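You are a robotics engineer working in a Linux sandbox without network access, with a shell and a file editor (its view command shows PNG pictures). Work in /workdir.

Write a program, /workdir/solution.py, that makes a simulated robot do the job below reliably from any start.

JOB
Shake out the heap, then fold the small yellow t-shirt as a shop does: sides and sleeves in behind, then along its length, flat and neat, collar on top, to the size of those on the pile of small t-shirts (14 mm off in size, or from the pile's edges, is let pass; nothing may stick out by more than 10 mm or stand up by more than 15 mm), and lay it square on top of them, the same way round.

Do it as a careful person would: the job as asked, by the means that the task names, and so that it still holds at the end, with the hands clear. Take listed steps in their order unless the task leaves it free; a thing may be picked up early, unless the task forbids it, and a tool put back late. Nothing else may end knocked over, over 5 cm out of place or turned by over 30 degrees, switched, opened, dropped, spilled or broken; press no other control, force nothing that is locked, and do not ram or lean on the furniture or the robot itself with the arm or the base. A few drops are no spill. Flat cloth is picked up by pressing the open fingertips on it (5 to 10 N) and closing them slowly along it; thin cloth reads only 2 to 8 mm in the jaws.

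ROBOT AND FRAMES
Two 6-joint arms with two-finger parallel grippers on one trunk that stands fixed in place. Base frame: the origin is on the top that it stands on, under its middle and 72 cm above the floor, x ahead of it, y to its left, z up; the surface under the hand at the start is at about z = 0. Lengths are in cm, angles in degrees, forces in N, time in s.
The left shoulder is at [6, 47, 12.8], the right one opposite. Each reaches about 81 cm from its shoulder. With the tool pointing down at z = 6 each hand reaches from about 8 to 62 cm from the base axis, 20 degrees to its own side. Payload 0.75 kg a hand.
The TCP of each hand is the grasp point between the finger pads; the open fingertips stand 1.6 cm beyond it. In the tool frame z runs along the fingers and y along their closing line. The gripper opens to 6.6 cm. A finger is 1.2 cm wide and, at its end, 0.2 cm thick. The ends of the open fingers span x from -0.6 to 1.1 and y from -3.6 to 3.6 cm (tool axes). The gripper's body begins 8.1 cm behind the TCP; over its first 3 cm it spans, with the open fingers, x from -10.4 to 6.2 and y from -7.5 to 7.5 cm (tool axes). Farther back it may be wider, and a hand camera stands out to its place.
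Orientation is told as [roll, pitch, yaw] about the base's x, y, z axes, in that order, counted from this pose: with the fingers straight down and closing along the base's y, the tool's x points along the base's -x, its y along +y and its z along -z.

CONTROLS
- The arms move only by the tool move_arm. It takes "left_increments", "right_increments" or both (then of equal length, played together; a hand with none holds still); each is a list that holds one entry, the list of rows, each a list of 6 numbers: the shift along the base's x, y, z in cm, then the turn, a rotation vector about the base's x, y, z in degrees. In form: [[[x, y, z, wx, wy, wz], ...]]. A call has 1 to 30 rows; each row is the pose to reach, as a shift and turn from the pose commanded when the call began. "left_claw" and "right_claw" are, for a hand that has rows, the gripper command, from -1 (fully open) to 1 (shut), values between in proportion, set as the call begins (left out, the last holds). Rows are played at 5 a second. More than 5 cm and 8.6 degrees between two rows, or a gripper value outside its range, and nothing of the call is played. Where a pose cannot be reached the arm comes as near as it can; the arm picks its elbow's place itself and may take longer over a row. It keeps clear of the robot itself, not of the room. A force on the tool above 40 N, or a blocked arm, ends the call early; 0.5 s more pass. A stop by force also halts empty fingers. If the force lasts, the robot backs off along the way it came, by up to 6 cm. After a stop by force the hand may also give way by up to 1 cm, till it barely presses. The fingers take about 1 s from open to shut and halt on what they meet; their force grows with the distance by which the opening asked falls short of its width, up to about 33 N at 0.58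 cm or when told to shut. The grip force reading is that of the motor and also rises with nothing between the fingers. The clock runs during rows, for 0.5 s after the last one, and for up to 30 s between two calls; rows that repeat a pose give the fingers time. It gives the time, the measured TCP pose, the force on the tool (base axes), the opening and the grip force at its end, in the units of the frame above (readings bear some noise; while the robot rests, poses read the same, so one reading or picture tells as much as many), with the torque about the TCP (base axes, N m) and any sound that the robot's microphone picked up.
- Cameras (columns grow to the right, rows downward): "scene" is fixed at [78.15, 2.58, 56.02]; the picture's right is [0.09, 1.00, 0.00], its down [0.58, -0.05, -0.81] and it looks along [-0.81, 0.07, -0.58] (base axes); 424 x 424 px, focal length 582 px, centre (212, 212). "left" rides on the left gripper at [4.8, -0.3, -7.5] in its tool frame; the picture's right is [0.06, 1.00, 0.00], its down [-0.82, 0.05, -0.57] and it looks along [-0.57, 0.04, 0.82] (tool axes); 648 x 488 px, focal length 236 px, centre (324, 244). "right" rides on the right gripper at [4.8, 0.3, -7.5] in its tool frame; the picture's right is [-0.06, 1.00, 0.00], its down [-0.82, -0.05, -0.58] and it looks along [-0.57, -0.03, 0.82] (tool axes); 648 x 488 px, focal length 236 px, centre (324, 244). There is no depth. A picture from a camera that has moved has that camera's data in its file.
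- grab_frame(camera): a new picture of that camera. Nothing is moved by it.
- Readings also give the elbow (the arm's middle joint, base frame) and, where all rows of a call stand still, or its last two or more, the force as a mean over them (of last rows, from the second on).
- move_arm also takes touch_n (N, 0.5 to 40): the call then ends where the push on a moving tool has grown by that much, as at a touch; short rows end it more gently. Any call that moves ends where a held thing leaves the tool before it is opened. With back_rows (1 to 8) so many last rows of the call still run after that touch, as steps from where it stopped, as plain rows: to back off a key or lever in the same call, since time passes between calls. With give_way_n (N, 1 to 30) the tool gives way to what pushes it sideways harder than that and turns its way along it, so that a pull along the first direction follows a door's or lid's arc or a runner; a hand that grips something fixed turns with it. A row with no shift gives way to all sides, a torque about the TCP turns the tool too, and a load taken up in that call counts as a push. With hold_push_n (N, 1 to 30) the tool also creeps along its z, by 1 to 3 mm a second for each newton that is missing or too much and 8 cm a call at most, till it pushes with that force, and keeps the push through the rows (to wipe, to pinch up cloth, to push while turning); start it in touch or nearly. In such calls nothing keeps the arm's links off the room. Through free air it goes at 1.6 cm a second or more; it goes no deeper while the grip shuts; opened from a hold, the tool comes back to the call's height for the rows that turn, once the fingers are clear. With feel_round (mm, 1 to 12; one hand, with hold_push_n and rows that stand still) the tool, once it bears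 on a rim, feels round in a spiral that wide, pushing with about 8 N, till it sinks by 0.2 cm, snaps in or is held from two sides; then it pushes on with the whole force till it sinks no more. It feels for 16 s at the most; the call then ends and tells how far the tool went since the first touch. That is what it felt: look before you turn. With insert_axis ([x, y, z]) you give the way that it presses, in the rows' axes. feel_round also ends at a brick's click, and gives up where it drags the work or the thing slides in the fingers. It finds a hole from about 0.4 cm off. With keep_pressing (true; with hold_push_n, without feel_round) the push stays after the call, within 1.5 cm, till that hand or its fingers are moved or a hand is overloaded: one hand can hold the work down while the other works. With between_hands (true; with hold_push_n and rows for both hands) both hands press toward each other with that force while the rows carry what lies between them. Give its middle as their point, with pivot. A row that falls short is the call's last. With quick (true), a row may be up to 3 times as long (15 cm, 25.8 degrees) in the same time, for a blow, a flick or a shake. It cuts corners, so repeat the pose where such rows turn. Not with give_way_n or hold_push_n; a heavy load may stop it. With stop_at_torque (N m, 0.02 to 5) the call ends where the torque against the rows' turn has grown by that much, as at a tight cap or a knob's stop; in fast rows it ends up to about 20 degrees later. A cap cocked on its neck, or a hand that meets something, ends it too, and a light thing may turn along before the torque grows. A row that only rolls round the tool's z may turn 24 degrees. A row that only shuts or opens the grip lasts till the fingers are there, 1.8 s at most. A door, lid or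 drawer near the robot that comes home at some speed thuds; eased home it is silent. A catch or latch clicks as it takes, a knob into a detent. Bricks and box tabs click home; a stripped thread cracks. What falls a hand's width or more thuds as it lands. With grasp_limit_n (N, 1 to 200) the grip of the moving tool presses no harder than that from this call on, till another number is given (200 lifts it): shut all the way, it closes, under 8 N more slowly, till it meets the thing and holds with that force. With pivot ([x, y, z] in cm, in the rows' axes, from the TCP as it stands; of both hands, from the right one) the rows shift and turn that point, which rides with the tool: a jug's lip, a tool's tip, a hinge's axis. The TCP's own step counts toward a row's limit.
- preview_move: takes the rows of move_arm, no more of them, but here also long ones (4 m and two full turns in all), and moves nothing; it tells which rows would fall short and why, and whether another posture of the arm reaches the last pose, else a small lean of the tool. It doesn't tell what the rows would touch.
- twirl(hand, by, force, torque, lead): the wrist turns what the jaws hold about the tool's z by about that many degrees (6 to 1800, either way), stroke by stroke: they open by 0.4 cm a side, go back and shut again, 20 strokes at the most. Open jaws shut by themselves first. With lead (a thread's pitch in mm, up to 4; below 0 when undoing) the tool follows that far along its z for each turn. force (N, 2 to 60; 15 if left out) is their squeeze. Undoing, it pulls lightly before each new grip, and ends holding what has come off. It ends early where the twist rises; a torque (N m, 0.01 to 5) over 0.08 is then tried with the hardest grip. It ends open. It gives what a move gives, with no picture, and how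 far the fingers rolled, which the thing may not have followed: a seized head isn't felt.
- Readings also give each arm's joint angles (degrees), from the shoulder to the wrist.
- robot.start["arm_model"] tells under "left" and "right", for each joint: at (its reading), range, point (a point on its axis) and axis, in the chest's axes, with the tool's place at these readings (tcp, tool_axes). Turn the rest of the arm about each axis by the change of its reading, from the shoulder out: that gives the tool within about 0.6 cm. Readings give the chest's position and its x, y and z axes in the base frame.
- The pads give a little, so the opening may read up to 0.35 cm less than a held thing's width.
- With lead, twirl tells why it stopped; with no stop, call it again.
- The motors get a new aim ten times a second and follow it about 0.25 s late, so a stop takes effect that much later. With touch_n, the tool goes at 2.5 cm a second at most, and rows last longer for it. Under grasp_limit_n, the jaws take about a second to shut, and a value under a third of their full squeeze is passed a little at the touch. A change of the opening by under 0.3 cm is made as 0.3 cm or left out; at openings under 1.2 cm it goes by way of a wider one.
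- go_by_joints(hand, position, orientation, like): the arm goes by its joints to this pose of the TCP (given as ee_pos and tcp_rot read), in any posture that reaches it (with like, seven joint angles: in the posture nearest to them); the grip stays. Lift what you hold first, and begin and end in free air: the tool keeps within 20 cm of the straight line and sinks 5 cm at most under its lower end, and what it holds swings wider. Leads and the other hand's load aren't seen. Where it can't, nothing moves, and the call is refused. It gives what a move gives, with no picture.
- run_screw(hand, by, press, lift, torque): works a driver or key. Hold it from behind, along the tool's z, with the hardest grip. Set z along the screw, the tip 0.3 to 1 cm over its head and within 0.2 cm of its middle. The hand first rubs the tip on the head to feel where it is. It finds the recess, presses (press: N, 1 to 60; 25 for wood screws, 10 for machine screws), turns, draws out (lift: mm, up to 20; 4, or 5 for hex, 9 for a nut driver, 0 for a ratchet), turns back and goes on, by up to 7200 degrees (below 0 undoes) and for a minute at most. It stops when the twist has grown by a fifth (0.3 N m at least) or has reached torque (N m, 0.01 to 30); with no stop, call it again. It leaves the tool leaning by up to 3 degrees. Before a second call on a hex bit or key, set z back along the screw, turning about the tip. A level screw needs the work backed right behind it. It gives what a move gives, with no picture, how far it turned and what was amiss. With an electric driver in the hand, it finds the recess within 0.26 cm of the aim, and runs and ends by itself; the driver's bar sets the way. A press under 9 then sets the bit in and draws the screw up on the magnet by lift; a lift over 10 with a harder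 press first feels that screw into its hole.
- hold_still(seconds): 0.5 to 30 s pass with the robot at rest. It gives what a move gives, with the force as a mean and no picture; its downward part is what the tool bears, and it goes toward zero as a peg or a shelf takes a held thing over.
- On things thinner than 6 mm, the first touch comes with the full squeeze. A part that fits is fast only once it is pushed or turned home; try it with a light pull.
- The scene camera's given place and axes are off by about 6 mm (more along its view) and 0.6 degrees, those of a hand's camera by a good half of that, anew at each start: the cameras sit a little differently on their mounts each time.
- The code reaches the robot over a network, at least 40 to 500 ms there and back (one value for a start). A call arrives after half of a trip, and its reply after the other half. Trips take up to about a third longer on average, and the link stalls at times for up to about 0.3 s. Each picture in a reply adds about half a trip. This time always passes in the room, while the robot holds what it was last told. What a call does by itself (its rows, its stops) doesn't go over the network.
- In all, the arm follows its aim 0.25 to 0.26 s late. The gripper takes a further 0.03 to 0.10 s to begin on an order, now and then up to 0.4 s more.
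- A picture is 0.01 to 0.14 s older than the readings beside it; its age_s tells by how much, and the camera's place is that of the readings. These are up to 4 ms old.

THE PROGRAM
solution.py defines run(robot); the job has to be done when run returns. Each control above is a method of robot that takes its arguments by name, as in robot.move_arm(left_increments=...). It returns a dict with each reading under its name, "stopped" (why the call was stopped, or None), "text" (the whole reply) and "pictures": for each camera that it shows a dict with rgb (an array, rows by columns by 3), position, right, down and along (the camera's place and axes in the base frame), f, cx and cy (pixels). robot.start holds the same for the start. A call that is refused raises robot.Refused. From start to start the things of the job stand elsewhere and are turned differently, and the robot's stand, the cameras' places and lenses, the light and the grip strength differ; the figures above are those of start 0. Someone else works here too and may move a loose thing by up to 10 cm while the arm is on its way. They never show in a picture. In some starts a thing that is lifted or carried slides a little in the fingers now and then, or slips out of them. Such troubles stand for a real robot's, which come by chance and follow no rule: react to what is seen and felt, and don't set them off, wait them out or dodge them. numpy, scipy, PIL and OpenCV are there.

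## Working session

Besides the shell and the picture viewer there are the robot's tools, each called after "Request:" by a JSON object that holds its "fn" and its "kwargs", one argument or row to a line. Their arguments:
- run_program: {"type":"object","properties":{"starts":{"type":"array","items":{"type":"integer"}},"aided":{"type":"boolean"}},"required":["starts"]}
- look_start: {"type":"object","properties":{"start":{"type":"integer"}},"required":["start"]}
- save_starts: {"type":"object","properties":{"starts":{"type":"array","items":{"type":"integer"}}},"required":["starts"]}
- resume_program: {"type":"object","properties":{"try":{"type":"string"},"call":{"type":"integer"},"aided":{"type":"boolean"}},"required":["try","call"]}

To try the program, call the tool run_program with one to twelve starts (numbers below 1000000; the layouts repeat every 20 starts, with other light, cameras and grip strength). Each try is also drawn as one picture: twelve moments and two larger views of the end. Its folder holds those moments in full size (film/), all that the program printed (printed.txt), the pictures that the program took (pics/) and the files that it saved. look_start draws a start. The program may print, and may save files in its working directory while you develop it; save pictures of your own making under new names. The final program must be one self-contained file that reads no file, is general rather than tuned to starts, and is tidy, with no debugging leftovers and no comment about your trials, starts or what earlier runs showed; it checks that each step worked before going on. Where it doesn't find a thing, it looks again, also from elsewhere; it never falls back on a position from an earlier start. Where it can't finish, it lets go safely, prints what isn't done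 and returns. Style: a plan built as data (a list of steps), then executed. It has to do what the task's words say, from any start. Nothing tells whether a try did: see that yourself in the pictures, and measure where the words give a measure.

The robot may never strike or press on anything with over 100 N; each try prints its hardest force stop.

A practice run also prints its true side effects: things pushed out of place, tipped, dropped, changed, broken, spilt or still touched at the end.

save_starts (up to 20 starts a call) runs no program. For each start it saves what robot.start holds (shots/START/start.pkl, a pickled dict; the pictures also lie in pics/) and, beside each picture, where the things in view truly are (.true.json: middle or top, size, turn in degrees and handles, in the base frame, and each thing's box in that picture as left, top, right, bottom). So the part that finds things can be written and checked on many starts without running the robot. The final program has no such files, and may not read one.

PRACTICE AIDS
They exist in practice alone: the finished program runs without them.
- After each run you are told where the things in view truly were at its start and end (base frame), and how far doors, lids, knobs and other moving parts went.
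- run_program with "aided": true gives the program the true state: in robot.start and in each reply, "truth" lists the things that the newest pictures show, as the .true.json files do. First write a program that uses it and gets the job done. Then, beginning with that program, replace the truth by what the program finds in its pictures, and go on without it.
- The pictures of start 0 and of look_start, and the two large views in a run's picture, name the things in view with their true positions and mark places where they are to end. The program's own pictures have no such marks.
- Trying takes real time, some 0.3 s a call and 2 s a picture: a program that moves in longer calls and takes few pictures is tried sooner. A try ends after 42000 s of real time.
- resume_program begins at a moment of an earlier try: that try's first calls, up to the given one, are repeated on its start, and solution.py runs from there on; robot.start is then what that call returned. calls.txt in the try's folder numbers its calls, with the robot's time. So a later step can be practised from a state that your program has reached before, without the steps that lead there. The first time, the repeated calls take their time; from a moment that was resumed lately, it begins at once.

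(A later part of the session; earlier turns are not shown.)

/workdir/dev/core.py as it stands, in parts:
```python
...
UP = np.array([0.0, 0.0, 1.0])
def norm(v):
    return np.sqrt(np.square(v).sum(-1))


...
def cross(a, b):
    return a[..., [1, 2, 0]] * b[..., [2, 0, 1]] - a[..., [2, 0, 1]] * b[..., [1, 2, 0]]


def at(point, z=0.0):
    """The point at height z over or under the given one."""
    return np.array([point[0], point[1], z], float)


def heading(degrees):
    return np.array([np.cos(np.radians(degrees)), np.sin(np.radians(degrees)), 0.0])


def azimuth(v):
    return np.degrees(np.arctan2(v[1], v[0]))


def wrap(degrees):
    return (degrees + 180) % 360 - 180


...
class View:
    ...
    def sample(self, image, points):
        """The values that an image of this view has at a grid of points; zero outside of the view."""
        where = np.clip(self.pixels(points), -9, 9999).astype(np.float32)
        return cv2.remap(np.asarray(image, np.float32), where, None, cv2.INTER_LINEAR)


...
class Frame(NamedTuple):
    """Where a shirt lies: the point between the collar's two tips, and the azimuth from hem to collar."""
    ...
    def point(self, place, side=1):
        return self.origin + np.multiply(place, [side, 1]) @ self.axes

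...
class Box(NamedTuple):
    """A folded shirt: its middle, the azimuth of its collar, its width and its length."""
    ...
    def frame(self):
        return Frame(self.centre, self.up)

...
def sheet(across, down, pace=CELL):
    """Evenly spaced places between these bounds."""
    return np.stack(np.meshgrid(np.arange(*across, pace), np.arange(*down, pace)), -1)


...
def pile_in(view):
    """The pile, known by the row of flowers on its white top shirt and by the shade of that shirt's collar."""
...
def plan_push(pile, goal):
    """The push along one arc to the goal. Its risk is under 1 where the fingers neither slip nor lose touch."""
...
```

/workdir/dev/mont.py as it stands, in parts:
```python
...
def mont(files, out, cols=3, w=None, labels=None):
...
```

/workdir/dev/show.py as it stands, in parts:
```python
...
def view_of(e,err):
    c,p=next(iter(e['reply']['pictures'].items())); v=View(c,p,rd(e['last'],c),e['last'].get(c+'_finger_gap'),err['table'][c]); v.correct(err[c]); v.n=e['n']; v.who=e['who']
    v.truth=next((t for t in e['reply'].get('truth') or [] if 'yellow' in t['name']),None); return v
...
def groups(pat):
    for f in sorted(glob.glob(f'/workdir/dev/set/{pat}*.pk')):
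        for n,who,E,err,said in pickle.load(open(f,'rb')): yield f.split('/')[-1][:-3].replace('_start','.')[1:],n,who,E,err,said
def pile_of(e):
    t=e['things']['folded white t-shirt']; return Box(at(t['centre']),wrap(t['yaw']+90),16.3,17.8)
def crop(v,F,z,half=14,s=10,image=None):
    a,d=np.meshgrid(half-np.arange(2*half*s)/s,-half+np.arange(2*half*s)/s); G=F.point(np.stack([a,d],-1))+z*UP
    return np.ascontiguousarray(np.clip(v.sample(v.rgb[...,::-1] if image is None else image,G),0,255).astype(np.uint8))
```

View /workdir/view/a.jpg

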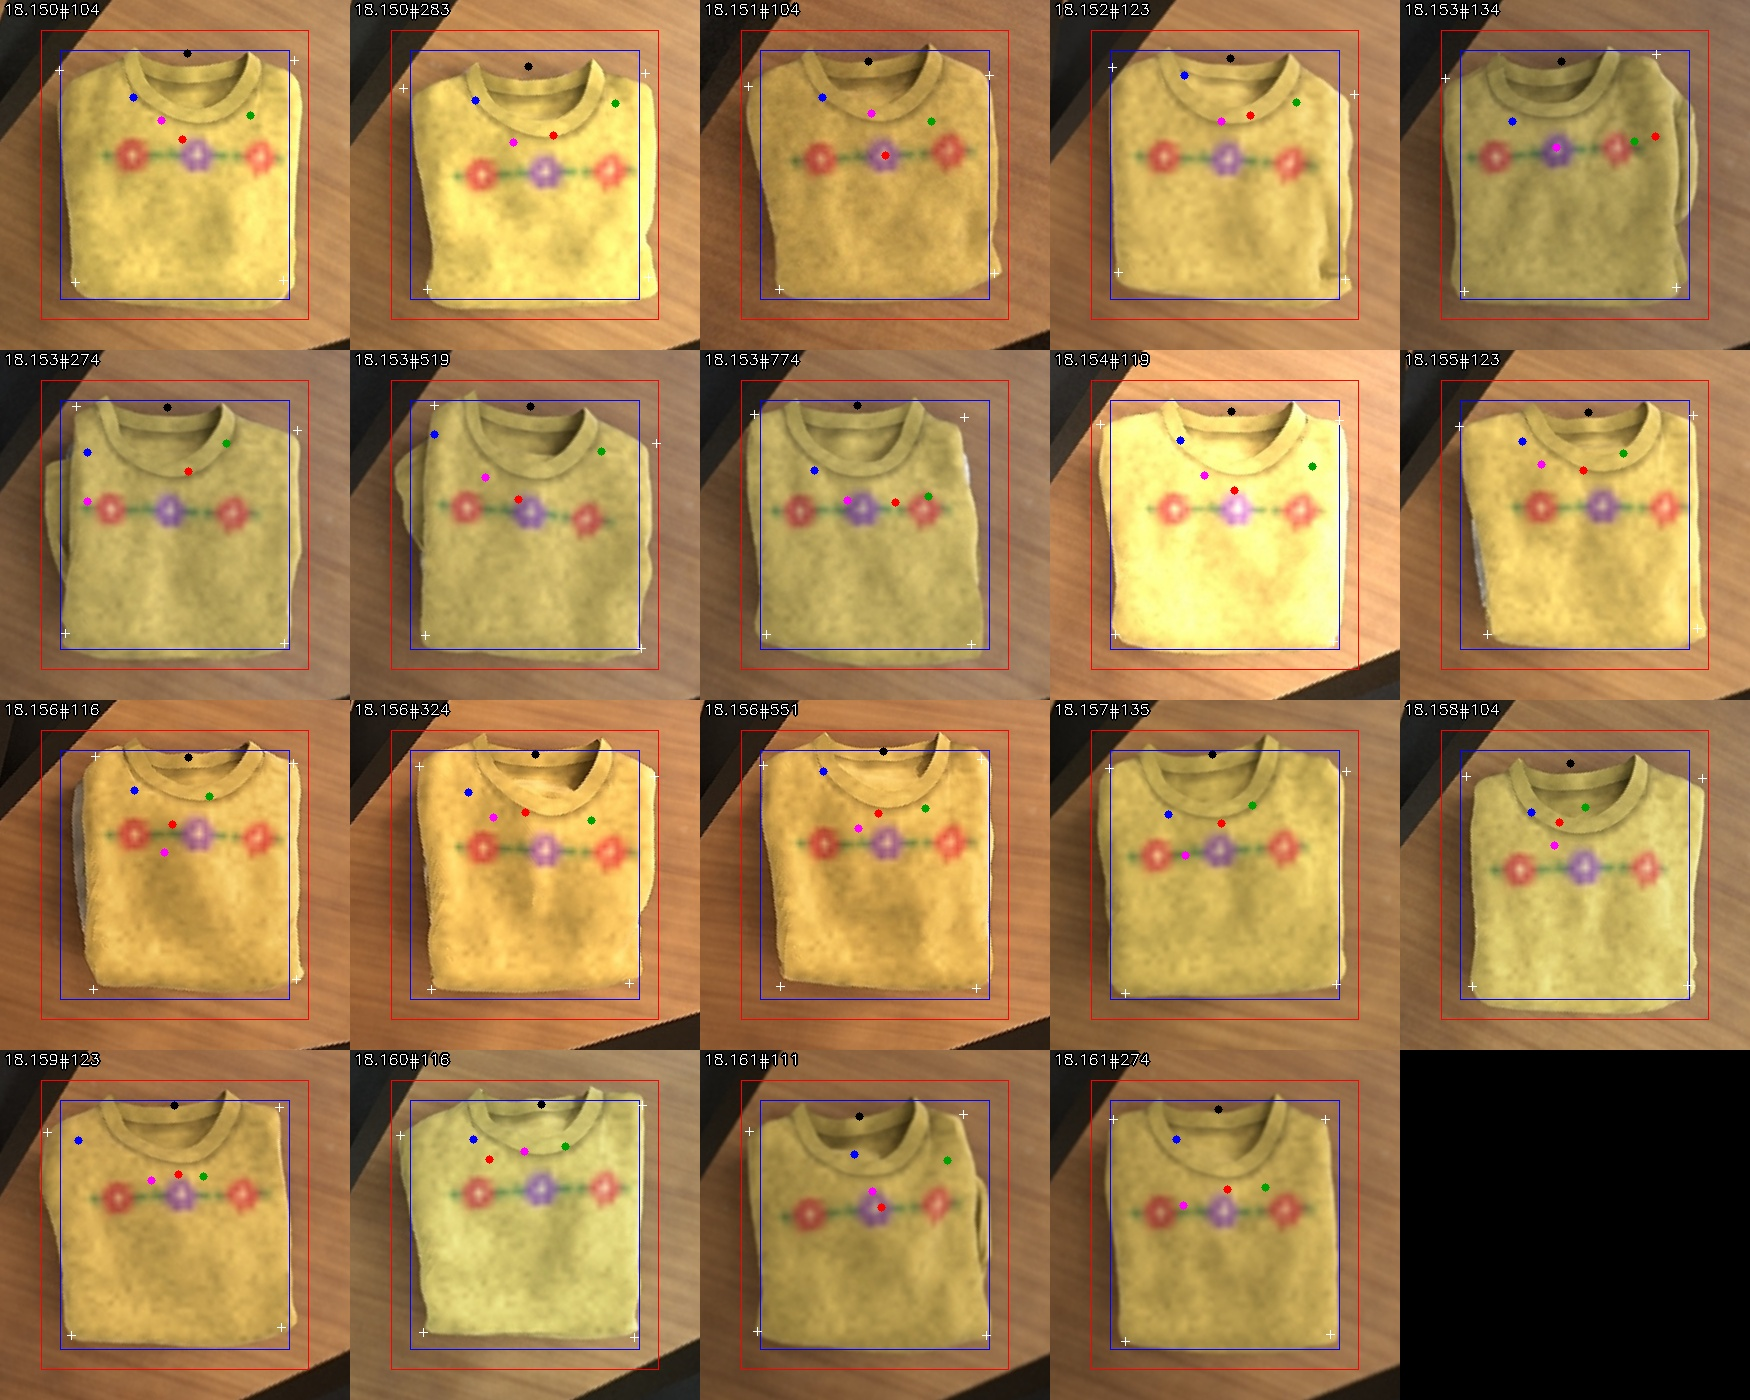

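```bash
cd /workdir/dev && cat > t56.py <<'E'
import re,sys,ast,glob,numpy as np,pickle
from core import *
R=[]
for d in sorted(glob.glob('/workdir/runs/01[2-9]_start*')):
    try: L=[l for l in open(d+'/trace.txt') if '>> pile' in l or '>> push' in l]
    except Exception: continue
    def pl(l):
        m=re.match(r'\s*>> pile \[(.*?)\] (-?\d+) (\[.*\])',l)
        if not m: return None
        own=[float(v) for v in m.group(1).split()]; t=ast.literal_eval(m.group(3))
        return Box(at(own),float(m.group(2)),16.3,17.8),[Box(at(a),b,16.3,17.8) for a,b in t]
    for a,b,c in zip(L,L[1:],L[2:]):
        m=re.match(r'\s*>> push (\w+) \[(.*?)\] (-?\d+) risk (.*)',b)
        if not m or '>> pile' not in a or '>> pile' not in c or not pl(a) or not pl(c): continue
        (o0,t0),(o1,t1)=pl(a),pl(c); g=o0._replace(centre=at([float(v) for v in m.group(2).split()]),up=float(m.group(3)))
        if abs(wrap(o0.up-t0[0].up))>30 or len(t0)<2: continue
        p=plan_push(o0,g); spin=wrap(g.up-o0.up); ch=g.centre-o0.centre; sl=wrap(azimuth(ch)-spin/2-p.facing)
        asp=wrap(t1[0].up-t0[0].up); ach=t1[0].centre-t0[0].centre; asl=wrap(azimuth(ach)-asp/2-p.facing)
        f=heading(p.facing+spin); e=t1[0].centre-g.centre; al=(p.touch-o0.centre)@heading(p.facing+90)
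        R.append((d[-12:],m.group(1),wrap(p.facing-o0.up),norm(ch),spin,sl,al,float(m.group(4)),norm(ach),asp,asl,wrap(t1[0].up-g.up),e@f,e@cross(UP,f),norm(t1[0].centre-t1[1].centre)-norm(t0[0].centre-t0[1].centre)))
R=[r for r in R if not('154' in r[0] and r[3]<3)]
for r in sorted(R,key=lambda r:(r[2],r[4]/r[3])): print('%s %-5s side %4.0f len %4.1f spin %4.0f slant %4.0f along %4.1f risk %.2f | len %4.1f spin %4.0f slant %4.0f | err up %4.0f fwd %4.1f lat %4.1f slabs %4.1f'%r)
E
OMP_NUM_THREADS=1 python3 t56.py
```

```text
/013_start67 right side -180 len  8.3 spin    3 slant   10 along -1.8 risk 0.44 | len  8.6 spin    0 slant    8 | err up   -4 fwd  0.5 lat  0.5 slabs -0.0
015_start105 right side -180 len  3.8 spin    6 slant   15 along -3.2 risk 0.65 | len  4.1 spin    0 slant    2 | err up   -6 fwd  0.7 lat -1.5 slabs -0.1
/013_start66 right side -180 len  4.0 spin    7 slant   12 along -2.8 risk 0.52 | len  4.6 spin   -1 slant   -1 | err up   -8 fwd  1.1 lat -1.1 slabs -0.0
/012_start45 right side -180 len  4.5 spin    8 slant   13 along -3.0 risk 0.59 | len  4.4 spin    0 slant   -1 | err up   -7 fwd  0.3 lat -1.3 slabs  0.0
015_start115 right side -180 len  3.5 spin    9 slant   13 along -3.1 risk 0.69 | len  3.8 spin   -2 slant    3 | err up   -7 fwd  0.4 lat -1.5 slabs  0.0
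015_start119 right side -180 len  3.4 spin    9 slant   13 along -3.2 risk 0.62 | len  3.6 spin   -1 slant    0 | err up   -8 fwd  0.3 lat -1.3 slabs -0.1
/012_start49 right side -180 len  3.6 spin   10 slant    1 along -1.5 risk 0.69 | len  3.0 spin    8 slant    7 | err up   -2 fwd -0.5 lat  0.1 slabs  0.0
/012_start49 right side  -90 len  7.9 spin  -47 slant   19 along  0.2 risk 1.52 | len  7.3 spin  -31 slant   -2 | err up   17 fwd  0.4 lat -1.8 slabs  0.3
016_start129 right side  -90 len  9.1 spin  -44 slant    8 along  1.2 risk 1.19 | len  8.9 spin  -37 slant   -0 | err up    6 fwd  0.3 lat -0.8 slabs -0.1
017_start149 right side  -90 len  8.8 spin  -40 slant    5 along  1.4 risk 1.13 | len  8.2 spin  -34 slant   -7 | err up    7 fwd -0.1 lat -1.7 slabs -0.0
/014_start89 right side  -90 len  9.8 spin  -42 slant    1 along  1.8 risk 1.08 | len 10.2 spin  -45 slant    0 | err up   -2 fwd  0.6 lat -0.5 slabs  0.3
017_start137 right side  -90 len 12.3 spin  -48 slant   15 along -0.3 risk 0.98 | len 10.4 spin  -43 slant   -4 | err up    4 fwd  0.6 lat -3.5 slabs -0.1
/013_start77 right side  -90 len 10.7 spin  -41 slant    9 along  0.5 risk 0.96 | len 11.5 spin  -43 slant    9 | err up   -1 fwd  1.0 lat  0.1 slabs 11.1
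015_start109 right side  -90 len 11.8 spin  -45 slant    1 along  1.6 risk 0.96 | len 11.6 spin  -48 slant    2 | err up   -4 fwd -0.3 lat -0.3 slabs 11.1
/012_start40 right side  -90 len 10.1 spin  -38 slant    5 along  1.0 risk 0.94 | len 11.0 spin  -36 slant    5 | err up    1 fwd  1.0 lat -0.3 slabs -0.0
/014_start80 right side  -90 len 11.2 spin  -38 slant   -6 along  2.4 risk 0.85 | len 10.7 spin  -42 slant   -8 | err up   -4 fwd  0.1 lat -1.6 slabs  0.0
016_start120 right side  -90 len 10.7 spin  -36 slant    1 along  1.4 risk 0.86 | len  9.6 spin  -37 slant  -10 | err up   -1 fwd -0.4 lat -2.8 slabs -0.1
018_start160 right side  -90 len 11.6 spin  -39 slant   -6 along  2.5 risk 0.83 | len 10.6 spin  -38 slant  -11 | err up    0 fwd -0.2 lat -1.6 slabs -0.2
015_start116 right side  -90 len 16.3 spin  -50 slant    0 along  1.4 risk 0.76 | len 16.2 spin  -54 slant    2 | err up   -5 fwd  0.3 lat -0.5 slabs -0.1
/013_start60 right side  -90 len 11.3 spin  -34 slant   -5 along  2.1 risk 0.74 | len 11.2 spin  -37 slant   -6 | err up   -4 fwd  0.2 lat -1.3 slabs -0.0
/014_start96 right side  -90 len 16.5 spin  -49 slant   -0 along  1.4 risk 0.75 | len 16.5 spin  -51 slant    1 | err up   -2 fwd  0.3 lat -0.5 slabs -0.2
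017_start136 right side  -90 len 16.9 spin  -49 slant    0 along  1.4 risk 0.73 | len 15.8 spin  -53 slant   -2 | err up   -3 fwd -0.1 lat -1.8 slabs -0.0
018_start156 right side  -90 len 14.7 spin  -42 slant    7 along  0.3 risk 0.72 | len 13.9 spin  -48 slant    9 | err up   -6 fwd -0.3 lat -1.2 slabs  0.0
018_start156 right side  -90 len 17.0 spin  -48 slant    1 along  1.2 risk 0.72 | len 16.4 spin  -54 slant    0 | err up   -6 fwd  0.2 lat -1.6 slabs  0.2
018_start156 right side  -90 len 14.8 spin  -40 slant   11 along -0.3 risk 0.68 | len 13.8 spin  -46 slant   12 | err up   -7 fwd -0.1 lat -1.7 slabs -0.1
/012_start43 right side  -90 len 13.0 spin  -28 slant   -5 along  1.7 risk 0.53 | len 11.5 spin  -34 slant   -1 | err up   -4 fwd -1.3 lat -0.6 slabs -0.1
016_start123 right side  -90 len 13.8 spin  -28 slant   -7 along  1.9 risk 0.53 | len 12.1 spin  -32 slant   -7 | err up   -3 fwd -1.3 lat -1.3 slabs -0.0
015_start111 right side  -90 len 15.2 spin  -29 slant   -2 along  1.1 risk 0.47 | len 14.6 spin  -37 slant    4 | err up   -7 fwd -0.7 lat  0.0 slabs -0.1
018_start151 right side  -90 len 14.9 spin  -28 slant   12 along -0.8 risk 0.50 | len 13.0 spin  -32 slant   12 | err up   -5 fwd -1.3 lat -1.4 slabs  0.2
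/014_start91 right side  -90 len 15.1 spin  -28 slant   -0 along  0.9 risk 0.45 | len 13.9 spin  -35 slant    3 | err up   -5 fwd -0.8 lat -0.4 slabs  0.0
/013_start61 right side  -90 len 21.1 spin  -39 slant   -2 along  1.2 risk 0.47 | len 19.9 spin  -45 slant    2 | err up   -6 fwd -0.7 lat -0.1 slabs  0.3
/013_start78 right side  -90 len 14.9 spin  -26 slant   -3 along  1.2 risk 0.42 | len 13.8 spin  -31 slant    1 | err up   -5 fwd -1.5 lat  0.2 slabs  0.2
/012_start41 right side  -90 len 22.0 spin  -38 slant   -4 along  1.4 risk 0.43 | len 21.4 spin  -38 slant   -3 | err up    1 fwd -0.3 lat  0.0 slabs -0.1
/013_start71 right side  -90 len 14.4 spin  -24 slant    0 along  0.8 risk 0.42 | len 13.3 spin  -31 slant    4 | err up   -7 fwd -0.8 lat -0.3 slabs -0.1
018_start161 right side  -90 len 23.8 spin  -39 slant   -7 along  1.8 risk 0.42 | len 22.5 spin  -43 slant   -5 | err up   -5 fwd -0.8 lat -0.2 slabs  0.2
017_start138 right side  -90 len 14.9 spin  -24 slant   -4 along  1.3 risk 0.41 | len 14.6 spin  -24 slant    2 | err up    1 fwd -1.1 lat  1.7 slabs  0.0
017_start141 right side  -90 len 24.2 spin  -38 slant   -6 along  1.6 risk 0.39 | len 22.5 spin  -43 slant   -6 | err up   -3 fwd -0.9 lat -0.8 slabs  0.1
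018_start158 right side  -90 len 15.6 spin  -24 slant   -1 along  0.9 risk 0.39 | len 14.2 spin  -29 slant   -1 | err up   -4 fwd -1.7 lat -0.7 slabs  0.0
017_start131 right side  -90 len 15.7 spin  -24 slant   -1 along  0.9 risk 0.38 | len 14.5 spin  -29 slant   -2 | err up   -7 fwd -0.4 lat -1.2 slabs  0.4
018_start161 right side  -90 len 23.6 spin  -36 slant   -6 along  1.6 risk 0.39 | len 22.8 spin  -42 slant   -0 | err up   -6 fwd -0.7 lat  1.0 slabs  0.1
/012_start58 right side  -90 len 14.7 spin  -22 slant   -3 along  1.2 risk 0.37 | len 14.5 spin  -25 slant   -1 | err up    1 fwd -0.8 lat -0.2 slabs -0.1
/014_start83 right side  -90 len 16.7 spin  -22 slant  -10 along  2.0 risk 0.42 | len 16.0 spin  -28 slant   -7 | err up   -5 fwd -0.6 lat -0.4 slabs 15.6
018_start153 right side  -90 len 25.4 spin  -31 slant   -1 along  0.7 risk 0.31 | len 24.0 spin  -35 slant    1 | err up   -5 fwd -1.0 lat -0.0 slabs  0.1
016_start133 right side  -90 len 25.5 spin  -30 slant    1 along  0.4 risk 0.29 | len 23.9 spin  -35 slant    3 | err up   -6 fwd -1.3 lat -0.5 slabs  0.4
015_start113 right side  -90 len 25.8 spin  -30 slant   -2 along  0.8 risk 0.29 | len 24.2 spin  -35 slant   -0 | err up   -6 fwd -1.0 lat -0.5 slabs  0.0
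018_start153 right side  -90 len 25.8 spin  -30 slant   -4 along  1.1 risk 0.29 | len 25.7 spin  -20 slant   -3 | err up    9 fwd -0.5 lat  2.9 slabs  0.2
/012_start53 right side  -90 len 24.1 spin  -28 slant   -3 along  0.9 risk 0.29 | len 23.7 spin  -31 slant    0 | err up   -3 fwd -0.2 lat  0.7 slabs -0.1
018_start153 right side  -90 len 25.8 spin  -29 slant   -2 along  0.8 risk 0.29 | len 24.8 spin  -34 slant    2 | err up   -5 fwd -0.9 lat  1.0 slabs  0.0
018_start153 right side  -90 len 26.3 spin  -29 slant   -1 along  0.6 risk 0.28 | len 25.6 spin  -28 slant    1 | err up    0 fwd -0.8 lat  1.2 slabs  0.1
/014_start95 right side  -90 len 22.8 spin  -24 slant   -7 along  1.6 risk 0.34 | len 21.9 spin  -29 slant   -3 | err up   -5 fwd -0.8 lat  0.7 slabs  0.4
015_start115 right side  -90 len 23.5 spin  -23 slant  -10 along  1.9 risk 0.46 | len 22.8 spin  -31 slant    3 | err up   -5 fwd -1.0 lat  3.5 slabs -0.2
018_start155 right side  -90 len 23.5 spin  -22 slant  -11 along  2.1 risk 0.49 | len 22.1 spin  -28 slant   -8 | err up   -5 fwd -1.4 lat  0.3 slabs  0.1
017_start135 right side  -90 len 23.4 spin  -21 slant  -15 along  2.7 risk 0.68 | len 22.1 spin  -27 slant   -9 | err up   -5 fwd -1.5 lat  1.4 slabs -0.1
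/014_start93 right side  -90 len 27.2 spin  -23 slant   -0 along  0.5 risk 0.21 | len 26.3 spin  -30 slant    2 | err up   -7 fwd -0.6 lat -0.6 slabs  0.1
/014_start84 right side  -90 len 29.9 spin  -18 slant  -18 along  2.9 risk 0.76 | len 28.9 spin  -17 slant  -14 | err up   -1 fwd -0.7 lat  1.8 slabs  0.5
/012_start44 right side  -90 len 30.7 spin  -16 slant  -15 along  2.5 risk 0.66 | len 29.7 spin  -11 slant  -16 | err up    2 fwd -0.3 lat  0.2 slabs  0.4
/013_start67 right side  -90 len 21.3 spin  -11 slant  -28 along  3.9 risk 1.21 | len 18.3 spin  -14 slant   -4 | err up   -4 fwd -0.3 lat  8.1 slabs -0.1
017_start142 right side  -90 len 23.2 spin  -11 slant  -11 along  1.8 risk 0.48 | len 21.9 spin  -15 slant   -7 | err up   -4 fwd -1.1 lat  1.2 slabs  0.3
/013_start68 right side  -90 len 21.8 spin  -10 slant  -11 along  1.8 risk 0.46 | len 20.5 spin  -18 slant   -1 | err up   -8 fwd -1.0 lat  1.3 slabs -0.0
/013_start62 right side  -90 len 21.9 spin  -10 slant   -3 along  0.6 risk 0.13 | len 20.4 spin  -16 slant    3 | err up   -6 fwd -1.3 lat  1.0 slabs -0.1
017_start148 right side  -90 len 23.1 spin  -10 slant  -15 along  2.4 risk 0.64 | len 20.7 spin  -16 slant  -12 | err up   -1 fwd -1.2 lat -0.8 slabs  0.3
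/014_start92 right side  -90 len 16.4 spin   -7 slant  -23 along  3.7 risk 1.02 | len 14.4 spin  -10 slant  -12 | err up   -2 fwd -1.0 lat  3.4 slabs  0.1
016_start124 right side  -90 len 28.9 spin  -12 slant  -17 along  2.7 risk 0.73 | len 27.6 spin  -15 slant  -15 | err up   -3 fwd -1.1 lat -0.4 slabs  0.7
016_start122 right side  -90 len 23.0 spin   -9 slant   -7 along  1.3 risk 0.35 | len 21.4 spin  -14 slant   -4 | err up   -4 fwd -1.5 lat  1.1 slabs  0.4
/012_start54 right side  -90 len 24.2 spin   -8 slant   -3 along  0.5 risk 0.11 | len 23.1 spin  -16 slant    1 | err up   -7 fwd -1.1 lat -0.3 slabs  0.1
016_start132 right side  -90 len 14.6 spin   -4 slant  -24 along  3.8 risk 1.04 | len 12.9 spin   -4 slant  -21 | err up    1 fwd -1.0 lat  1.5 slabs  0.5
015_start119 right side  -90 len 16.8 spin   -4 slant  -19 along  2.9 risk 0.81 | len 15.2 spin   -9 slant   -5 | err up   -7 fwd -0.7 lat  3.2 slabs -0.1
015_start114 right side  -90 len 25.5 spin   -5 slant   -2 along  0.4 risk 0.09 | len 24.2 spin  -11 slant    4 | err up   -6 fwd -1.5 lat  1.1 slabs -0.2
018_start152 right side  -90 len 15.3 spin   -3 slant  -23 along  3.6 risk 1.02 | len 14.0 spin   -6 slant  -20 | err up   -1 fwd -0.9 lat  1.0 slabs  0.4
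018_start159 right side  -90 len 17.1 spin   -3 slant  -20 along  3.0 risk 0.87 | len 15.5 spin   -5 slant  -15 | err up   -3 fwd -0.9 lat  1.1 slabs  0.6
/014_start94 right side  -90 len 25.0 spin   -4 slant   -2 along  0.3 risk 0.06 | len 23.8 spin  -11 slant    1 | err up   -6 fwd -1.3 lat -0.5 slabs  0.0
017_start128 right side  -90 len 23.8 spin   -3 slant  -11 along  1.6 risk 0.48 | len 22.5 spin   -9 slant   -8 | err up   -5 fwd -1.2 lat -0.8 slabs  0.6
016_start134 right side  -90 len 25.3 spin   -3 slant   -6 along  0.8 risk 0.23 | len 23.5 spin  -10 slant   -3 | err up   -7 fwd -1.9 lat -0.3 slabs  0.2
/013_start65 right side  -90 len 10.4 spin    0 slant  -20 along  2.9 risk 0.85 | len  9.3 spin   -6 slant   -8 | err up   -6 fwd -0.8 lat  1.3 slabs -0.0
/014_start99 right side  -90 len 18.9 spin    1 slant  -16 along  2.3 risk 0.71 | len 17.6 spin   -4 slant   -9 | err up   -5 fwd -0.8 lat  1.5 slabs  0.3
/012_start45 right side  -90 len 10.6 spin    1 slant  -25 along  3.8 risk 1.09 | len  8.0 spin   -1 slant   -6 | err up   -7 fwd -1.2 lat  3.1 slabs -0.1
/013_start70 right side  -90 len 15.6 spin    4 slant   -4 along  0.4 risk 0.16 | len 14.3 spin   -3 slant    5 | err up   -7 fwd -1.1 lat  1.9 slabs -0.2
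/013_start66 right side  -90 len 12.9 spin    4 slant  -16 along  2.2 risk 0.71 | len 11.1 spin   -3 slant    1 | err up   -7 fwd -1.0 lat  2.6 slabs  0.0
/012_start50 right side  -90 len 15.2 spin    7 slant   -4 along  0.3 risk 0.19 | len 14.9 spin   -5 slant   -2 | err up   -9 fwd -0.6 lat -0.9 slabs -0.0
018_start150 right side  -90 len 15.9 spin   10 slant  -11 along  1.2 risk 0.48 | len 15.1 spin    4 slant  -10 | err up   -6 fwd -1.1 lat  0.3 slabs -0.2
015_start105 right side  -90 len 11.7 spin    8 slant  -29 along  3.9 risk 1.24 | len  8.9 spin    2 slant   -8 | err up   -6 fwd -1.2 lat  3.4 slabs -0.0
016_start125 right side  -90 len 11.5 spin    8 slant  -28 along  3.9 risk 1.25 | len  9.8 spin    6 slant  -20 | err up   -2 fwd -0.9 lat  1.9 slabs  0.7
017_start145 right side  -90 len  9.7 spin    7 slant  -21 along  2.8 risk 0.92 | len  7.9 spin    2 slant  -10 | err up   -6 fwd -1.3 lat  1.7 slabs  0.2
/014_start85 right side  -90 len 11.5 spin    9 slant  -27 along  3.7 risk 1.19 | len  9.8 spin    4 slant  -17 | err up   -4 fwd -0.9 lat  1.9 slabs  0.2
018_start150 right side  -90 len 16.2 spin   13 slant   -6 along  0.4 risk 0.27 | len 14.4 spin    6 slant   -0 | err up   -6 fwd -1.7 lat  1.5 slabs  0.1
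017_start130 right side  -90 len 16.0 spin   13 slant  -10 along  1.0 risk 0.42 | len 14.7 spin    6 slant   -6 | err up   -6 fwd -1.0 lat  0.8 slabs  0.5
018_start157 left  side  -90 len  2.6 spin   20 slant  -40 along  2.0 risk 1.91 | len  1.3 spin    4 slant    4 | err up  -17 fwd -0.3 lat  1.3 slabs  0.0
018_start154 right side    0 len 24.1 spin -176 slant   -4 along  3.1 risk 1.82 | len 26.1 spin -155 slant  -13 | err up   25 fwd -0.6 lat  2.3 slabs  0.3
/012_start45 right side    0 len  4.6 spin  -10 slant    5 along  0.3 risk 0.54 | len  3.7 spin   -6 slant    3 | err up    4 fwd -1.3 lat -0.3 slabs  0.0
/013_start68 right side    0 len  2.5 spin   -5 slant   -1 along  1.1 risk 0.51 | len  1.9 spin   -4 slant    2 | err up    2 fwd -1.4 lat  0.1 slabs -0.2
/012_start45 right side    0 len  5.0 spin  -10 slant    6 along  0.1 risk 0.49 | len  0.4 spin    1 slant   -7 | err up   10 fwd -5.0 lat -0.9 slabs -0.2
/013_start65 right side    0 len  3.1 spin   -5 slant    0 along  0.8 risk 0.41 | len  2.3 spin    1 slant   -0 | err up    5 fwd -1.1 lat  0.3 slabs -0.2
/013_start66 right side    0 len  3.6 spin   -5 slant    3 along  0.2 risk 0.35 | len  2.6 spin   -4 slant    2 | err up    1 fwd -1.4 lat -0.4 slabs -0.3
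/013_start65 right side    0 len  3.9 spin   -5 slant    3 along  0.1 risk 0.32 | len  0.9 spin    1 slant    8 | err up    6 fwd -3.4 lat -0.1 slabs  0.1
/014_start85 right side    0 len  4.0 spin   -5 slant    1 along  0.5 risk 0.31 | len  2.9 spin   -3 slant   -1 | err up    2 fwd -1.3 lat -0.0 slabs -0.1
016_start125 right side    0 len  4.1 spin   -5 slant    5 along -0.1 risk 0.30 | len  3.2 spin   -3 slant    3 | err up    2 fwd -1.1 lat -0.1 slabs -0.2
018_start159 right side    0 len  4.2 spin   -5 slant    9 along -0.8 risk 0.43 | len  3.7 spin   -6 slant    0 | err up   -2 fwd -0.7 lat -1.0 slabs -0.3
< truncated lines 98-114 >
...risk 0.40 | len  4.4 spin    6 slant    3 | err up    1 fwd -1.2 lat  1.1 slabs -0.1
/012_start48 right side    0 len  2.6 spin    5 slant  -13 along  1.1 risk 0.52 | len  1.8 spin    3 slant    4 | err up   -2 fwd -1.4 lat  0.5 slabs -0.2
/014_start99 right side    0 len  2.3 spin    5 slant    0 along -1.0 risk 0.53 | len  1.6 spin    1 slant   -1 | err up   -5 fwd -0.8 lat -0.0 slabs -0.2
018_start157 right side    0 len  2.8 spin   15 slant   14 along -3.2 risk 1.36 | len  2.6 spin    8 slant    5 | err up   -7 fwd -0.5 lat -0.8 slabs -0.2
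017_start130 right side   90 len 17.0 spin  -15 slant  -10 along  1.9 risk 0.43 | len 16.2 spin  -11 slant  -10 | err up    4 fwd -0.6 lat  0.0 slabs  0.0
018_start150 right side   90 len 17.1 spin  -15 slant   -9 along  1.8 risk 0.43 | len 16.0 spin  -11 slant  -10 | err up    5 fwd -0.9 lat -0.2 slabs  0.6
015_start105 right side   90 len 11.8 spin  -10 slant  -28 along  3.9 risk 1.19 | len 10.7 spin   -5 slant   -6 | err up    4 fwd -0.3 lat  5.1 slabs -0.1
/014_start85 right side   90 len 12.0 spin  -10 slant  -27 along  3.9 risk 1.18 | len 10.6 spin   -5 slant  -15 | err up    5 fwd -0.5 lat  3.2 slabs -0.2
016_start125 right side   90 len 12.0 spin  -10 slant  -27 along  3.9 risk 1.17 | len 10.4 spin   -5 slant  -14 | err up    5 fwd -0.8 lat  3.3 slabs -0.1
017_start145 right side   90 len 12.0 spin  -10 slant  -31 along  3.9 risk 1.35 | len 10.5 spin   -6 slant  -22 | err up    4 fwd -0.6 lat  2.8 slabs -0.1
/012_start50 right side   90 len 16.3 spin  -10 slant   -7 along  1.4 risk 0.33 | len 15.5 spin   -5 slant   -3 | err up    6 fwd -1.0 lat  1.2 slabs -0.1
018_start150 right side   90 len 16.3 spin  -10 slant   -8 along  1.5 risk 0.35 | len 15.2 spin   -6 slant   -5 | err up    4 fwd -0.8 lat  0.8 slabs  0.1
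/013_start70 right side   90 len 16.3 spin  -10 slant   -8 along  1.4 risk 0.35 | len 15.6 spin   -6 slant   -4 | err up    5 fwd -0.8 lat  0.8 slabs  0.0
/012_start45 right side   90 len 10.0 spin   -5 slant  -17 along  2.8 risk 0.73 | len  9.2 spin    0 slant   -4 | err up    4 fwd -0.5 lat  3.2 slabs -0.0
/013_start65 right side   90 len 11.0 spin   -5 slant  -23 along  3.6 risk 0.99 | len  9.9 spin    0 slant   -4 | err up    5 fwd -0.3 lat  4.3 slabs  0.0
/013_start66 right side   90 len 13.4 spin   -5 slant  -20 along  3.1 risk 0.85 | len 12.4 spin    1 slant   -7 | err up    5 fwd -0.6 lat  4.0 slabs  0.1
/014_start99 right side   90 len 20.2 spin   -5 slant  -19 along  2.9 risk 0.83 | len 18.6 spin   -2 slant  -11 | err up    3 fwd -1.0 lat  3.6 slabs -0.1
/012_start48 right side   90 len 23.5 spin    0 slant  -10 along  1.5 risk 0.46 | len 22.5 spin    5 slant   -3 | err up    5 fwd -0.9 lat  4.5 slabs -0.1
/013_start67 right side   90 len 21.7 spin    0 slant  -28 along  3.9 risk 1.20 | len 18.5 spin    6 slant   -5 | err up    6 fwd -1.6 lat  9.3 slabs -0.1
/014_start92 right side   90 len 17.0 spin    0 slant  -23 along  3.5 risk 1.02 | len 14.9 spin    5 slant   -9 | err up    6 fwd -1.0 lat  4.5 slabs -0.1
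/014_start94 right side   90 len 26.2 spin    0 slant   -4 along  0.6 risk 0.19 | len 25.0 spin    5 slant   -2 | err up    5 fwd -1.1 lat  2.3 slabs  0.1
015_start112 right side   90 len 16.9 spin    0 slant  -22 along  3.4 risk 0.98 | len 15.2 spin    4 slant  -12 | err up    5 fwd -0.8 lat  3.4 slabs -0.2
015_start114 right side   90 len 26.3 spin    0 slant   -5 along  0.7 risk 0.23 | len 25.5 spin    5 slant   -2 | err up    5 fwd -0.6 lat  2.6 slabs  0.1
015_start119 right side   90 len 17.9 spin    0 slant  -19 along  2.8 risk 0.84 | len 16.4 spin    4 slant  -12 | err up    3 fwd -1.0 lat  3.2 slabs -0.2
016_start132 right side   90 len 15.9 spin    0 slant  -23 along  3.5 risk 1.01 | len 14.4 spin    4 slant  -23 | err up    5 fwd -1.4 lat  0.6 slabs -0.0
016_start134 right side   90 len 26.3 spin    0 slant   -5 along  0.7 risk 0.20 | len 25.3 spin    3 slant   -5 | err up    3 fwd -0.8 lat  0.7 slabs -0.1
017_start128 right side   90 len 25.7 spin    0 slant  -12 along  1.8 risk 0.55 | len 24.3 spin    5 slant  -12 | err up    5 fwd -1.1 lat  2.4 slabs -0.2
018_start152 right side   90 len 15.9 spin    0 slant  -23 along  3.4 risk 1.01 | len 13.7 spin    4 slant   -2 | err up    5 fwd -1.2 lat  5.8 slabs -0.0
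018_start154 right side   90 len 26.1 spin    0 slant   -5 along  0.7 risk 0.20 | len 25.2 spin    5 slant   -4 | err up    5 fwd -0.9 lat  1.4 slabs -0.1
018_start157 right side   90 len  1.1 spin    0 slant   -3 along  0.4 risk 0.21 | len  0.7 spin    3 slant   -6 | err up    2 fwd -0.7 lat  0.4 slabs -0.0
/012_start44 right side   90 len 30.5 spin    5 slant  -13 along  1.8 risk 0.55 | len 29.0 spin    8 slant   -3 | err up    2 fwd -0.5 lat  6.9 slabs  0.1
/012_start54 right side   90 len 24.8 spin    5 slant   -2 along  0.2 risk 0.06 | len 24.3 spin    9 slant   -3 | err up    4 fwd -0.5 lat  0.4 slabs  0.0
016_start122 right side   90 len 24.3 spin    5 slant   -9 along  1.1 risk 0.40 | len 23.0 spin    9 slant   -7 | err up    5 fwd -1.2 lat  1.1 slabs -0.0
017_start142 right side   90 len 24.3 spin    5 slant   -9 along  1.1 risk 0.39 | len 23.3 spin    8 slant   -9 | err up    4 fwd -1.0 lat  0.4 slabs -0.0
017_start148 right side   90 len 23.7 spin    5 slant  -13 along  1.7 risk 0.55 | len 22.0 spin   10 slant   -8 | err up    5 fwd -1.1 lat  3.9 slabs -0.0
/013_start62 right side   90 len 22.4 spin    5 slant   -5 along  0.6 risk 0.24 | len 21.8 spin    9 slant   -2 | err up    5 fwd -0.7 lat  1.7 slabs  0.0
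/012_start42 right side   90 len 22.3 spin    5 slant   -5 along  0.6 risk 0.23 | len 21.6 spin    9 slant   -4 | err up    5 fwd -0.9 lat  1.1 slabs -0.1
018_start159 right side   90 len 17.9 spin    5 slant  -21 along  3.0 risk 0.93 | len 15.8 spin    8 slant  -10 | err up    3 fwd -1.1 lat  4.4 slabs  0.0
016_start124 right side   90 len 30.6 spin   10 slant  -16 along  2.1 risk 0.67 | len 28.9 spin   13 slant  -17 | err up    2 fwd -1.6 lat  1.3 slabs  0.1
015_start104 right side   90 len 30.5 spin   10 slant  -16 along  2.1 risk 0.68 | len 28.7 spin   13 slant   -9 | err up    2 fwd -0.5 lat  5.4 slabs -0.2
/013_start68 right side   90 len 22.9 spin   10 slant  -12 along  1.6 risk 0.53 | len 21.1 spin   14 slant   -8 | err up    4 fwd -0.9 lat  3.6 slabs -0.1
/014_start84 right side   90 len 30.7 spin   15 slant  -19 along  2.5 risk 0.79 | len 27.4 spin   18 slant   -7 | err up    2 fwd -0.8 lat  7.7 slabs -0.0
018_start153 right side   90 len 26.9 spin   15 slant    6 along -1.1 risk 0.25 | len 26.1 spin   18 slant    1 | err up    3 fwd -1.2 lat -1.5 slabs -0.1
/014_start93 right side   90 len 27.9 spin   20 slant    7 along -1.4 risk 0.32 | len 27.3 spin   23 slant   -1 | err up    3 fwd -1.1 lat -3.1 slabs  0.1
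017_start135 right side   90 len 24.2 spin   20 slant  -11 along  1.2 risk 0.48 | len 21.4 spin   23 slant   -6 | err up    3 fwd -1.7 lat  3.3 slabs -0.2
018_start155 right side   90 len 24.1 spin   20 slant  -11 along  1.2 risk 0.48 | len 22.5 spin   24 slant   -5 | err up    4 fwd -0.5 lat  3.4 slabs -0.2
015_start115 right side   90 len 24.0 spin   20 slant  -11 along  1.1 risk 0.48 | len 22.4 spin   23 slant   -1 | err up    4 fwd -0.5 lat  4.6 slabs -0.0
/014_start95 right side   90 len 23.8 spin   20 slant  -10 along  1.0 risk 0.46 | len 22.8 spin   23 slant   -7 | err up    4 fwd -0.6 lat  2.1 slabs -0.1
016_start133 right side   90 len 26.1 spin   25 slant    8 along -1.6 risk 0.32 | len 25.5 spin   29 slant    1 | err up    4 fwd -1.1 lat -2.1 slabs -0.1
018_start153 right side   90 len 26.0 spin   25 slant    7 along -1.4 risk 0.30 | len 25.8 spin   30 slant   -3 | err up    4 fwd -1.1 lat -3.2 slabs -0.0
015_start113 right side   90 len 25.9 spin   25 slant    8 along -1.6 risk 0.33 | len 25.8 spin   29 slant   -1 | err up    4 fwd -1.1 lat -3.2 slabs -0.0
018_start153 right side   90 len 25.4 spin   25 slant    8 along -1.7 risk 0.38 | len 24.5 spin   30 slant    2 | err up    4 fwd -1.4 lat -2.0 slabs  0.2
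/012_start53 right side   90 len 24.2 spin   25 slant   10 along -1.9 risk 0.45 | len 24.1 spin   29 slant   -3 | err up    3 fwd -1.2 lat -4.7 slabs -0.0
/014_start83 right side   90 len 17.3 spin   20 slant  -12 along  1.2 risk 0.51 | len 15.9 spin   24 slant   -3 | err up    4 fwd -0.5 lat  3.7 slabs -0.0
018_start153 right side   90 len 25.2 spin   30 slant   11 along -2.2 risk 0.48 | len 24.8 spin   34 slant    1 | err up    4 fwd -1.1 lat -3.6 slabs  0.3
017_start131 right side   90 len 16.1 spin   20 slant   10 along -2.0 risk 0.45 | len 15.7 spin   25 slant   -1 | err up    4 fwd -0.6 lat -2.1 slabs  0.1
017_start138 right side   90 len 15.9 spin   20 slant    5 along -1.3 risk 0.31 | len 15.4 spin   25 slant   -3 | err up    5 fwd -0.4 lat -1.8 slabs -0.0
018_start158 right side   90 len 15.9 spin   20 slant    6 along -1.5 risk 0.31 | len 15.5 spin   24 slant   -0 | err up    5 fwd -0.2 lat -1.6 slabs -0.0
/012_start58 right side   90 len 15.4 spin   20 slant   11 along -2.2 risk 0.48 | len 14.7 spin   25 slant   -3 | err up    6 fwd -0.4 lat -3.2 slabs -0.0
/013_start78 right side   90 len 15.3 spin   20 slant   12 along -2.3 risk 0.49 | len 14.8 spin   25 slant   -2 | err up    6 fwd -0.3 lat -3.2 slabs -0.0
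/013_start71 right side   90 len 15.0 spin   20 slant   11 along -2.2 risk 0.50 | len 14.3 spin   25 slant   -1 | err up    4 fwd -1.0 lat -2.0 slabs -0.0
018_start161 right side   90 len 24.9 spin   35 slant   -7 along  0.3 risk 0.35 | len 22.8 spin   39 slant   -2 | err up    3 fwd -1.2 lat  3.5 slabs  0.0
016_start121 right side   90 len 24.9 spin   35 slant   -6 along  0.2 risk 0.35 | len 22.9 spin   38 slant   -2 | err up    2 fwd -1.2 lat  3.4 slabs  0.1
017_start141 right side   90 len 24.8 spin   35 slant   -6 along  0.1 risk 0.35 | len 23.0 spin   39 slant   -2 | err up    4 fwd -1.2 lat  3.1 slabs  0.1
/012_start41 right side   90 len 22.8 spin   35 slant   -4 along -0.1 risk 0.38 | len 22.0 spin   40 slant   -5 | err up    4 fwd -0.7 lat  1.4 slabs  0.1
/013_start61 right side   90 len 22.6 spin   35 slant   -4 along -0.1 risk 0.39 | len 21.2 spin   40 slant   -3 | err up    4 fwd -1.2 lat  2.2 slabs  0.0
018_start151 right side   90 len 15.4 spin   25 slant   14 along -2.8 risk 0.57 | len 14.7 spin   27 slant   12 | err up    2 fwd -0.7 lat  0.2 slabs -0.0
015_start111 right side   90 len 15.4 spin   25 slant   11 along -2.4 risk 0.49 | len 15.1 spin   29 slant   -2 | err up    3 fwd -0.6 lat -2.8 slabs  0.1
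016_start123 right side   90 len 15.3 spin   25 slant  -12 along  0.9 risk 0.49 | len 13.7 spin   29 slant   -7 | err up    4 fwd -0.7 lat  2.6 slabs -0.0
/014_start91 right side   90 len 15.1 spin   25 slant   13 along -2.6 risk 0.53 | len 15.0 spin   30 slant   -1 | err up    5 fwd -0.7 lat -2.8 slabs  0.1
015_start103 right side   90 len 15.1 spin   25 slant  -11 along  0.7 risk 0.47 | len 13.6 spin   28 slant   -5 | err up    4 fwd -0.9 lat  2.6 slabs -0.0
018_start161 right side   90 len 24.0 spin   40 slant   -1 along -0.7 risk 0.42 | len 22.9 spin   44 slant   -2 | err up    3 fwd -1.2 lat  1.2 slabs  0.1
/013_start71 right side   90 len 14.7 spin   25 slant   11 along -2.3 risk 0.49 | len 14.6 spin   30 slant   -2 | err up    4 fwd -0.6 lat -2.2 slabs  0.1
/012_start43 right side   90 len 14.4 spin   25 slant  -11 along  0.7 risk 0.49 | len 12.8 spin   29 slant   -5 | err up    5 fwd -0.6 lat  2.7 slabs -0.1
/013_start61 right side   90 len 22.5 spin   45 slant   -2 along -0.7 risk 0.50 | len 21.8 spin   50 slant   -5 | err up    5 fwd -0.9 lat  0.7 slabs -0.0
/013_start60 right side   90 len 11.9 spin   30 slant    1 along -1.4 risk 0.63 | len 11.4 spin   34 slant   -6 | err up    3 fwd -0.6 lat  0.1 slabs -0.0
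018_start156 right side   90 len 16.6 spin   45 slant   16 along -3.7 risk 0.74 | len 16.9 spin   48 slant    0 | err up    3 fwd -0.4 lat -3.6 slabs -0.0
/014_start96 right side   90 len 16.5 spin   45 slant   17 along -3.8 risk 0.72 | len 16.5 spin   49 slant   -0 | err up    4 fwd -0.8 lat -3.5 slabs -0.0
015_start116 right side   90 len 16.5 spin   45 slant   17 along -3.8 risk 0.74 | len 16.2 spin   49 slant    0 | err up    4 fwd -1.0 lat -3.2 slabs  0.0
017_start136 right side   90 len 16.4 spin   45 slant   17 along -3.8 risk 0.72 | len 16.8 spin   49 slant    0 | err up    4 fwd -0.5 lat -3.5 slabs -0.0
/014_start80 right side   90 len 12.0 spin   35 slant   -6 along -0.5 risk 0.73 | len 11.2 spin   39 slant   -8 | err up    3 fwd -0.4 lat  1.3 slabs  0.0
016_start120 right side   90 len 11.9 spin   35 slant   -2 along -1.1 risk 0.74 | len 10.7 spin   37 slant   -0 | err up    1 fwd -0.7 lat  1.7 slabs -0.1
018_start160 right side   90 len 11.6 spin   35 slant   -1 along -1.2 risk 0.75 | len 11.5 spin   39 slant   -7 | err up    3 fwd -0.3 lat  0.3 slabs  0.0
018_start156 right side   90 len 14.9 spin   45 slant   27 along -3.9 risk 1.20 | len 13.9 spin   45 slant   14 | err up    0 fwd -0.9 lat -2.4 slabs  0.7
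018_start156 right side   90 len 14.8 spin   45 slant   21 along -3.9 risk 0.90 | len 14.2 spin   48 slant    7 | err up    3 fwd -0.9 lat -2.2 slabs -0.1
/012_start40 right side   90 len 10.9 spin   35 slant    4 along -2.0 risk 0.80 | len 10.1 spin   38 slant    4 | err up    2 fwd -0.4 lat  1.4 slabs -0.1
/013_start77 right side   90 len 11.8 spin   40 slant   20 along -3.9 risk 0.86 | len 10.8 spin   42 slant    8 | err up    2 fwd -1.4 lat -1.7 slabs -0.1
/013_start69 right side   90 len 10.1 spin   40 slant   19 along -3.9 risk 0.99 | len  0.0 spin    0 slant  -53 | err up  -40 fwd -9.8 lat  0.4 slabs  0.0
/013_start69 right side   90 len 10.0 spin   40 slant   17 along -3.9 risk 1.00 | len 10.1 spin   44 slant   -2 | err up    3 fwd -0.3 lat -2.8 slabs -0.1
017_start137 right side   90 len 10.7 spin   45 slant   23 along -3.9 risk 1.10 | len 11.4 spin   47 slant   -3 | err up    1 fwd -0.8 lat -4.3 slabs -0.1
018_start157 right side   90 len 10.6 spin   45 slant   12 along -3.8 risk 1.06 | len 10.7 spin   30 slant   12 | err up  -16 fwd -0.5 lat -1.0 slabs -0.1
015_start109 right side   90 len 10.1 spin   45 slant    9 along -3.5 risk 1.11 | len 10.7 spin   44 slant    0 | err up   -1 fwd  0.3 lat -1.9 slabs  0.0
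/014_start89 right side   90 len  9.0 spin   45 slant   11 along -3.9 risk 1.25 | len  9.7 spin   43 slant    1 | err up   -2 fwd  0.4 lat -1.7 slabs  0.0
016_start129 right side   90 len  8.9 spin   45 slant   16 along -3.9 risk 1.26 | len  8.9 spin   43 slant    8 | err up   -2 fwd -0.2 lat -1.3 slabs -0.1
017_start149 right side   90 len  8.1 spin   45 slant   17 along -3.9 risk 1.38 | len  8.8 spin   41 slant    4 | err up   -4 fwd  0.5 lat -2.1 slabs -0.1
/012_start49 right side   90 len  8.0 spin   45 slant   17 along -3.9 risk 1.41 | len  8.8 spin   40 slant    2 | err up   -5 fwd  0.4 lat -2.5 slabs -0.1
018_start157 right side   90 len  0.9 spin   10 slant    5 along -3.9 risk 2.96 | len  0.7 spin    2 slant   -4 | err up   -9 fwd -0.4 lat  0.3 slabs -0.0
```

```bash
cd /workdir/dev && cat > t57.py <<'E'
from show import *
ims=[];labs=[]
def shade(view,frame):
    places = sheet((-6.5, 6.5), (-6.5, -1.5))
    light, ring = view.sample(view.light, frame.point(places)), norm((places - (0, -8)) / (5.2, 5.5))
    return np.median(light[ring > 1.05]) - np.median(light[(ring > 0.7) & (ring < 0.95)]), view.sample(view.white, frame.point(places)).mean()
seen=set()
for name,n,who,E,err,said in groups('018'):
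    if ('find_pile' in who or 'look_over' in who):
        for e in E:
            if 'folded white t-shirt' not in e['things']: continue
            v=view_of(e,err); p=pile_in(v); P=pile_of(e)
            if not p: continue
            F=Frame(at(P.frame.point((0.5,0)),3.75),P.up)
            a,b=shade(v,F),shade(v,F._replace(up=F.up+180))
            bad=abs(wrap(p.up-P.up))>30
            if bad or (name,who) not in seen and 'fetch' not in who and 'return' not in who and 'clear' not in who:
                print(name,n,who[:30],v.camera,np.round([a,b],2).tolist(),'BAD'*bad)
                if bad or 'find_pile' in who: ims.append(crop(v,P.frame,3.75,12,12)); labs.append(f'{name}#{v.n}'+' BAD'*bad)
            if 'find_pile' in who: seen.add((name,who))
mont(ims,'/workdir/view/a.jpg',5,288,labs)
E
OMP_NUM_THREADS=1 python3 t57.py
```

```text
Traceback (most recent call last):
  File "/workdir/dev/t57.py", line 18, in <module>
    print(name,n,who[:30],v.camera,np.round([a,b],2).tolist(),'BAD'*bad)
                                                              ~~~~~^~~~
TypeError: can't multiply sequence by non-int of type 'numpy.bool'
```

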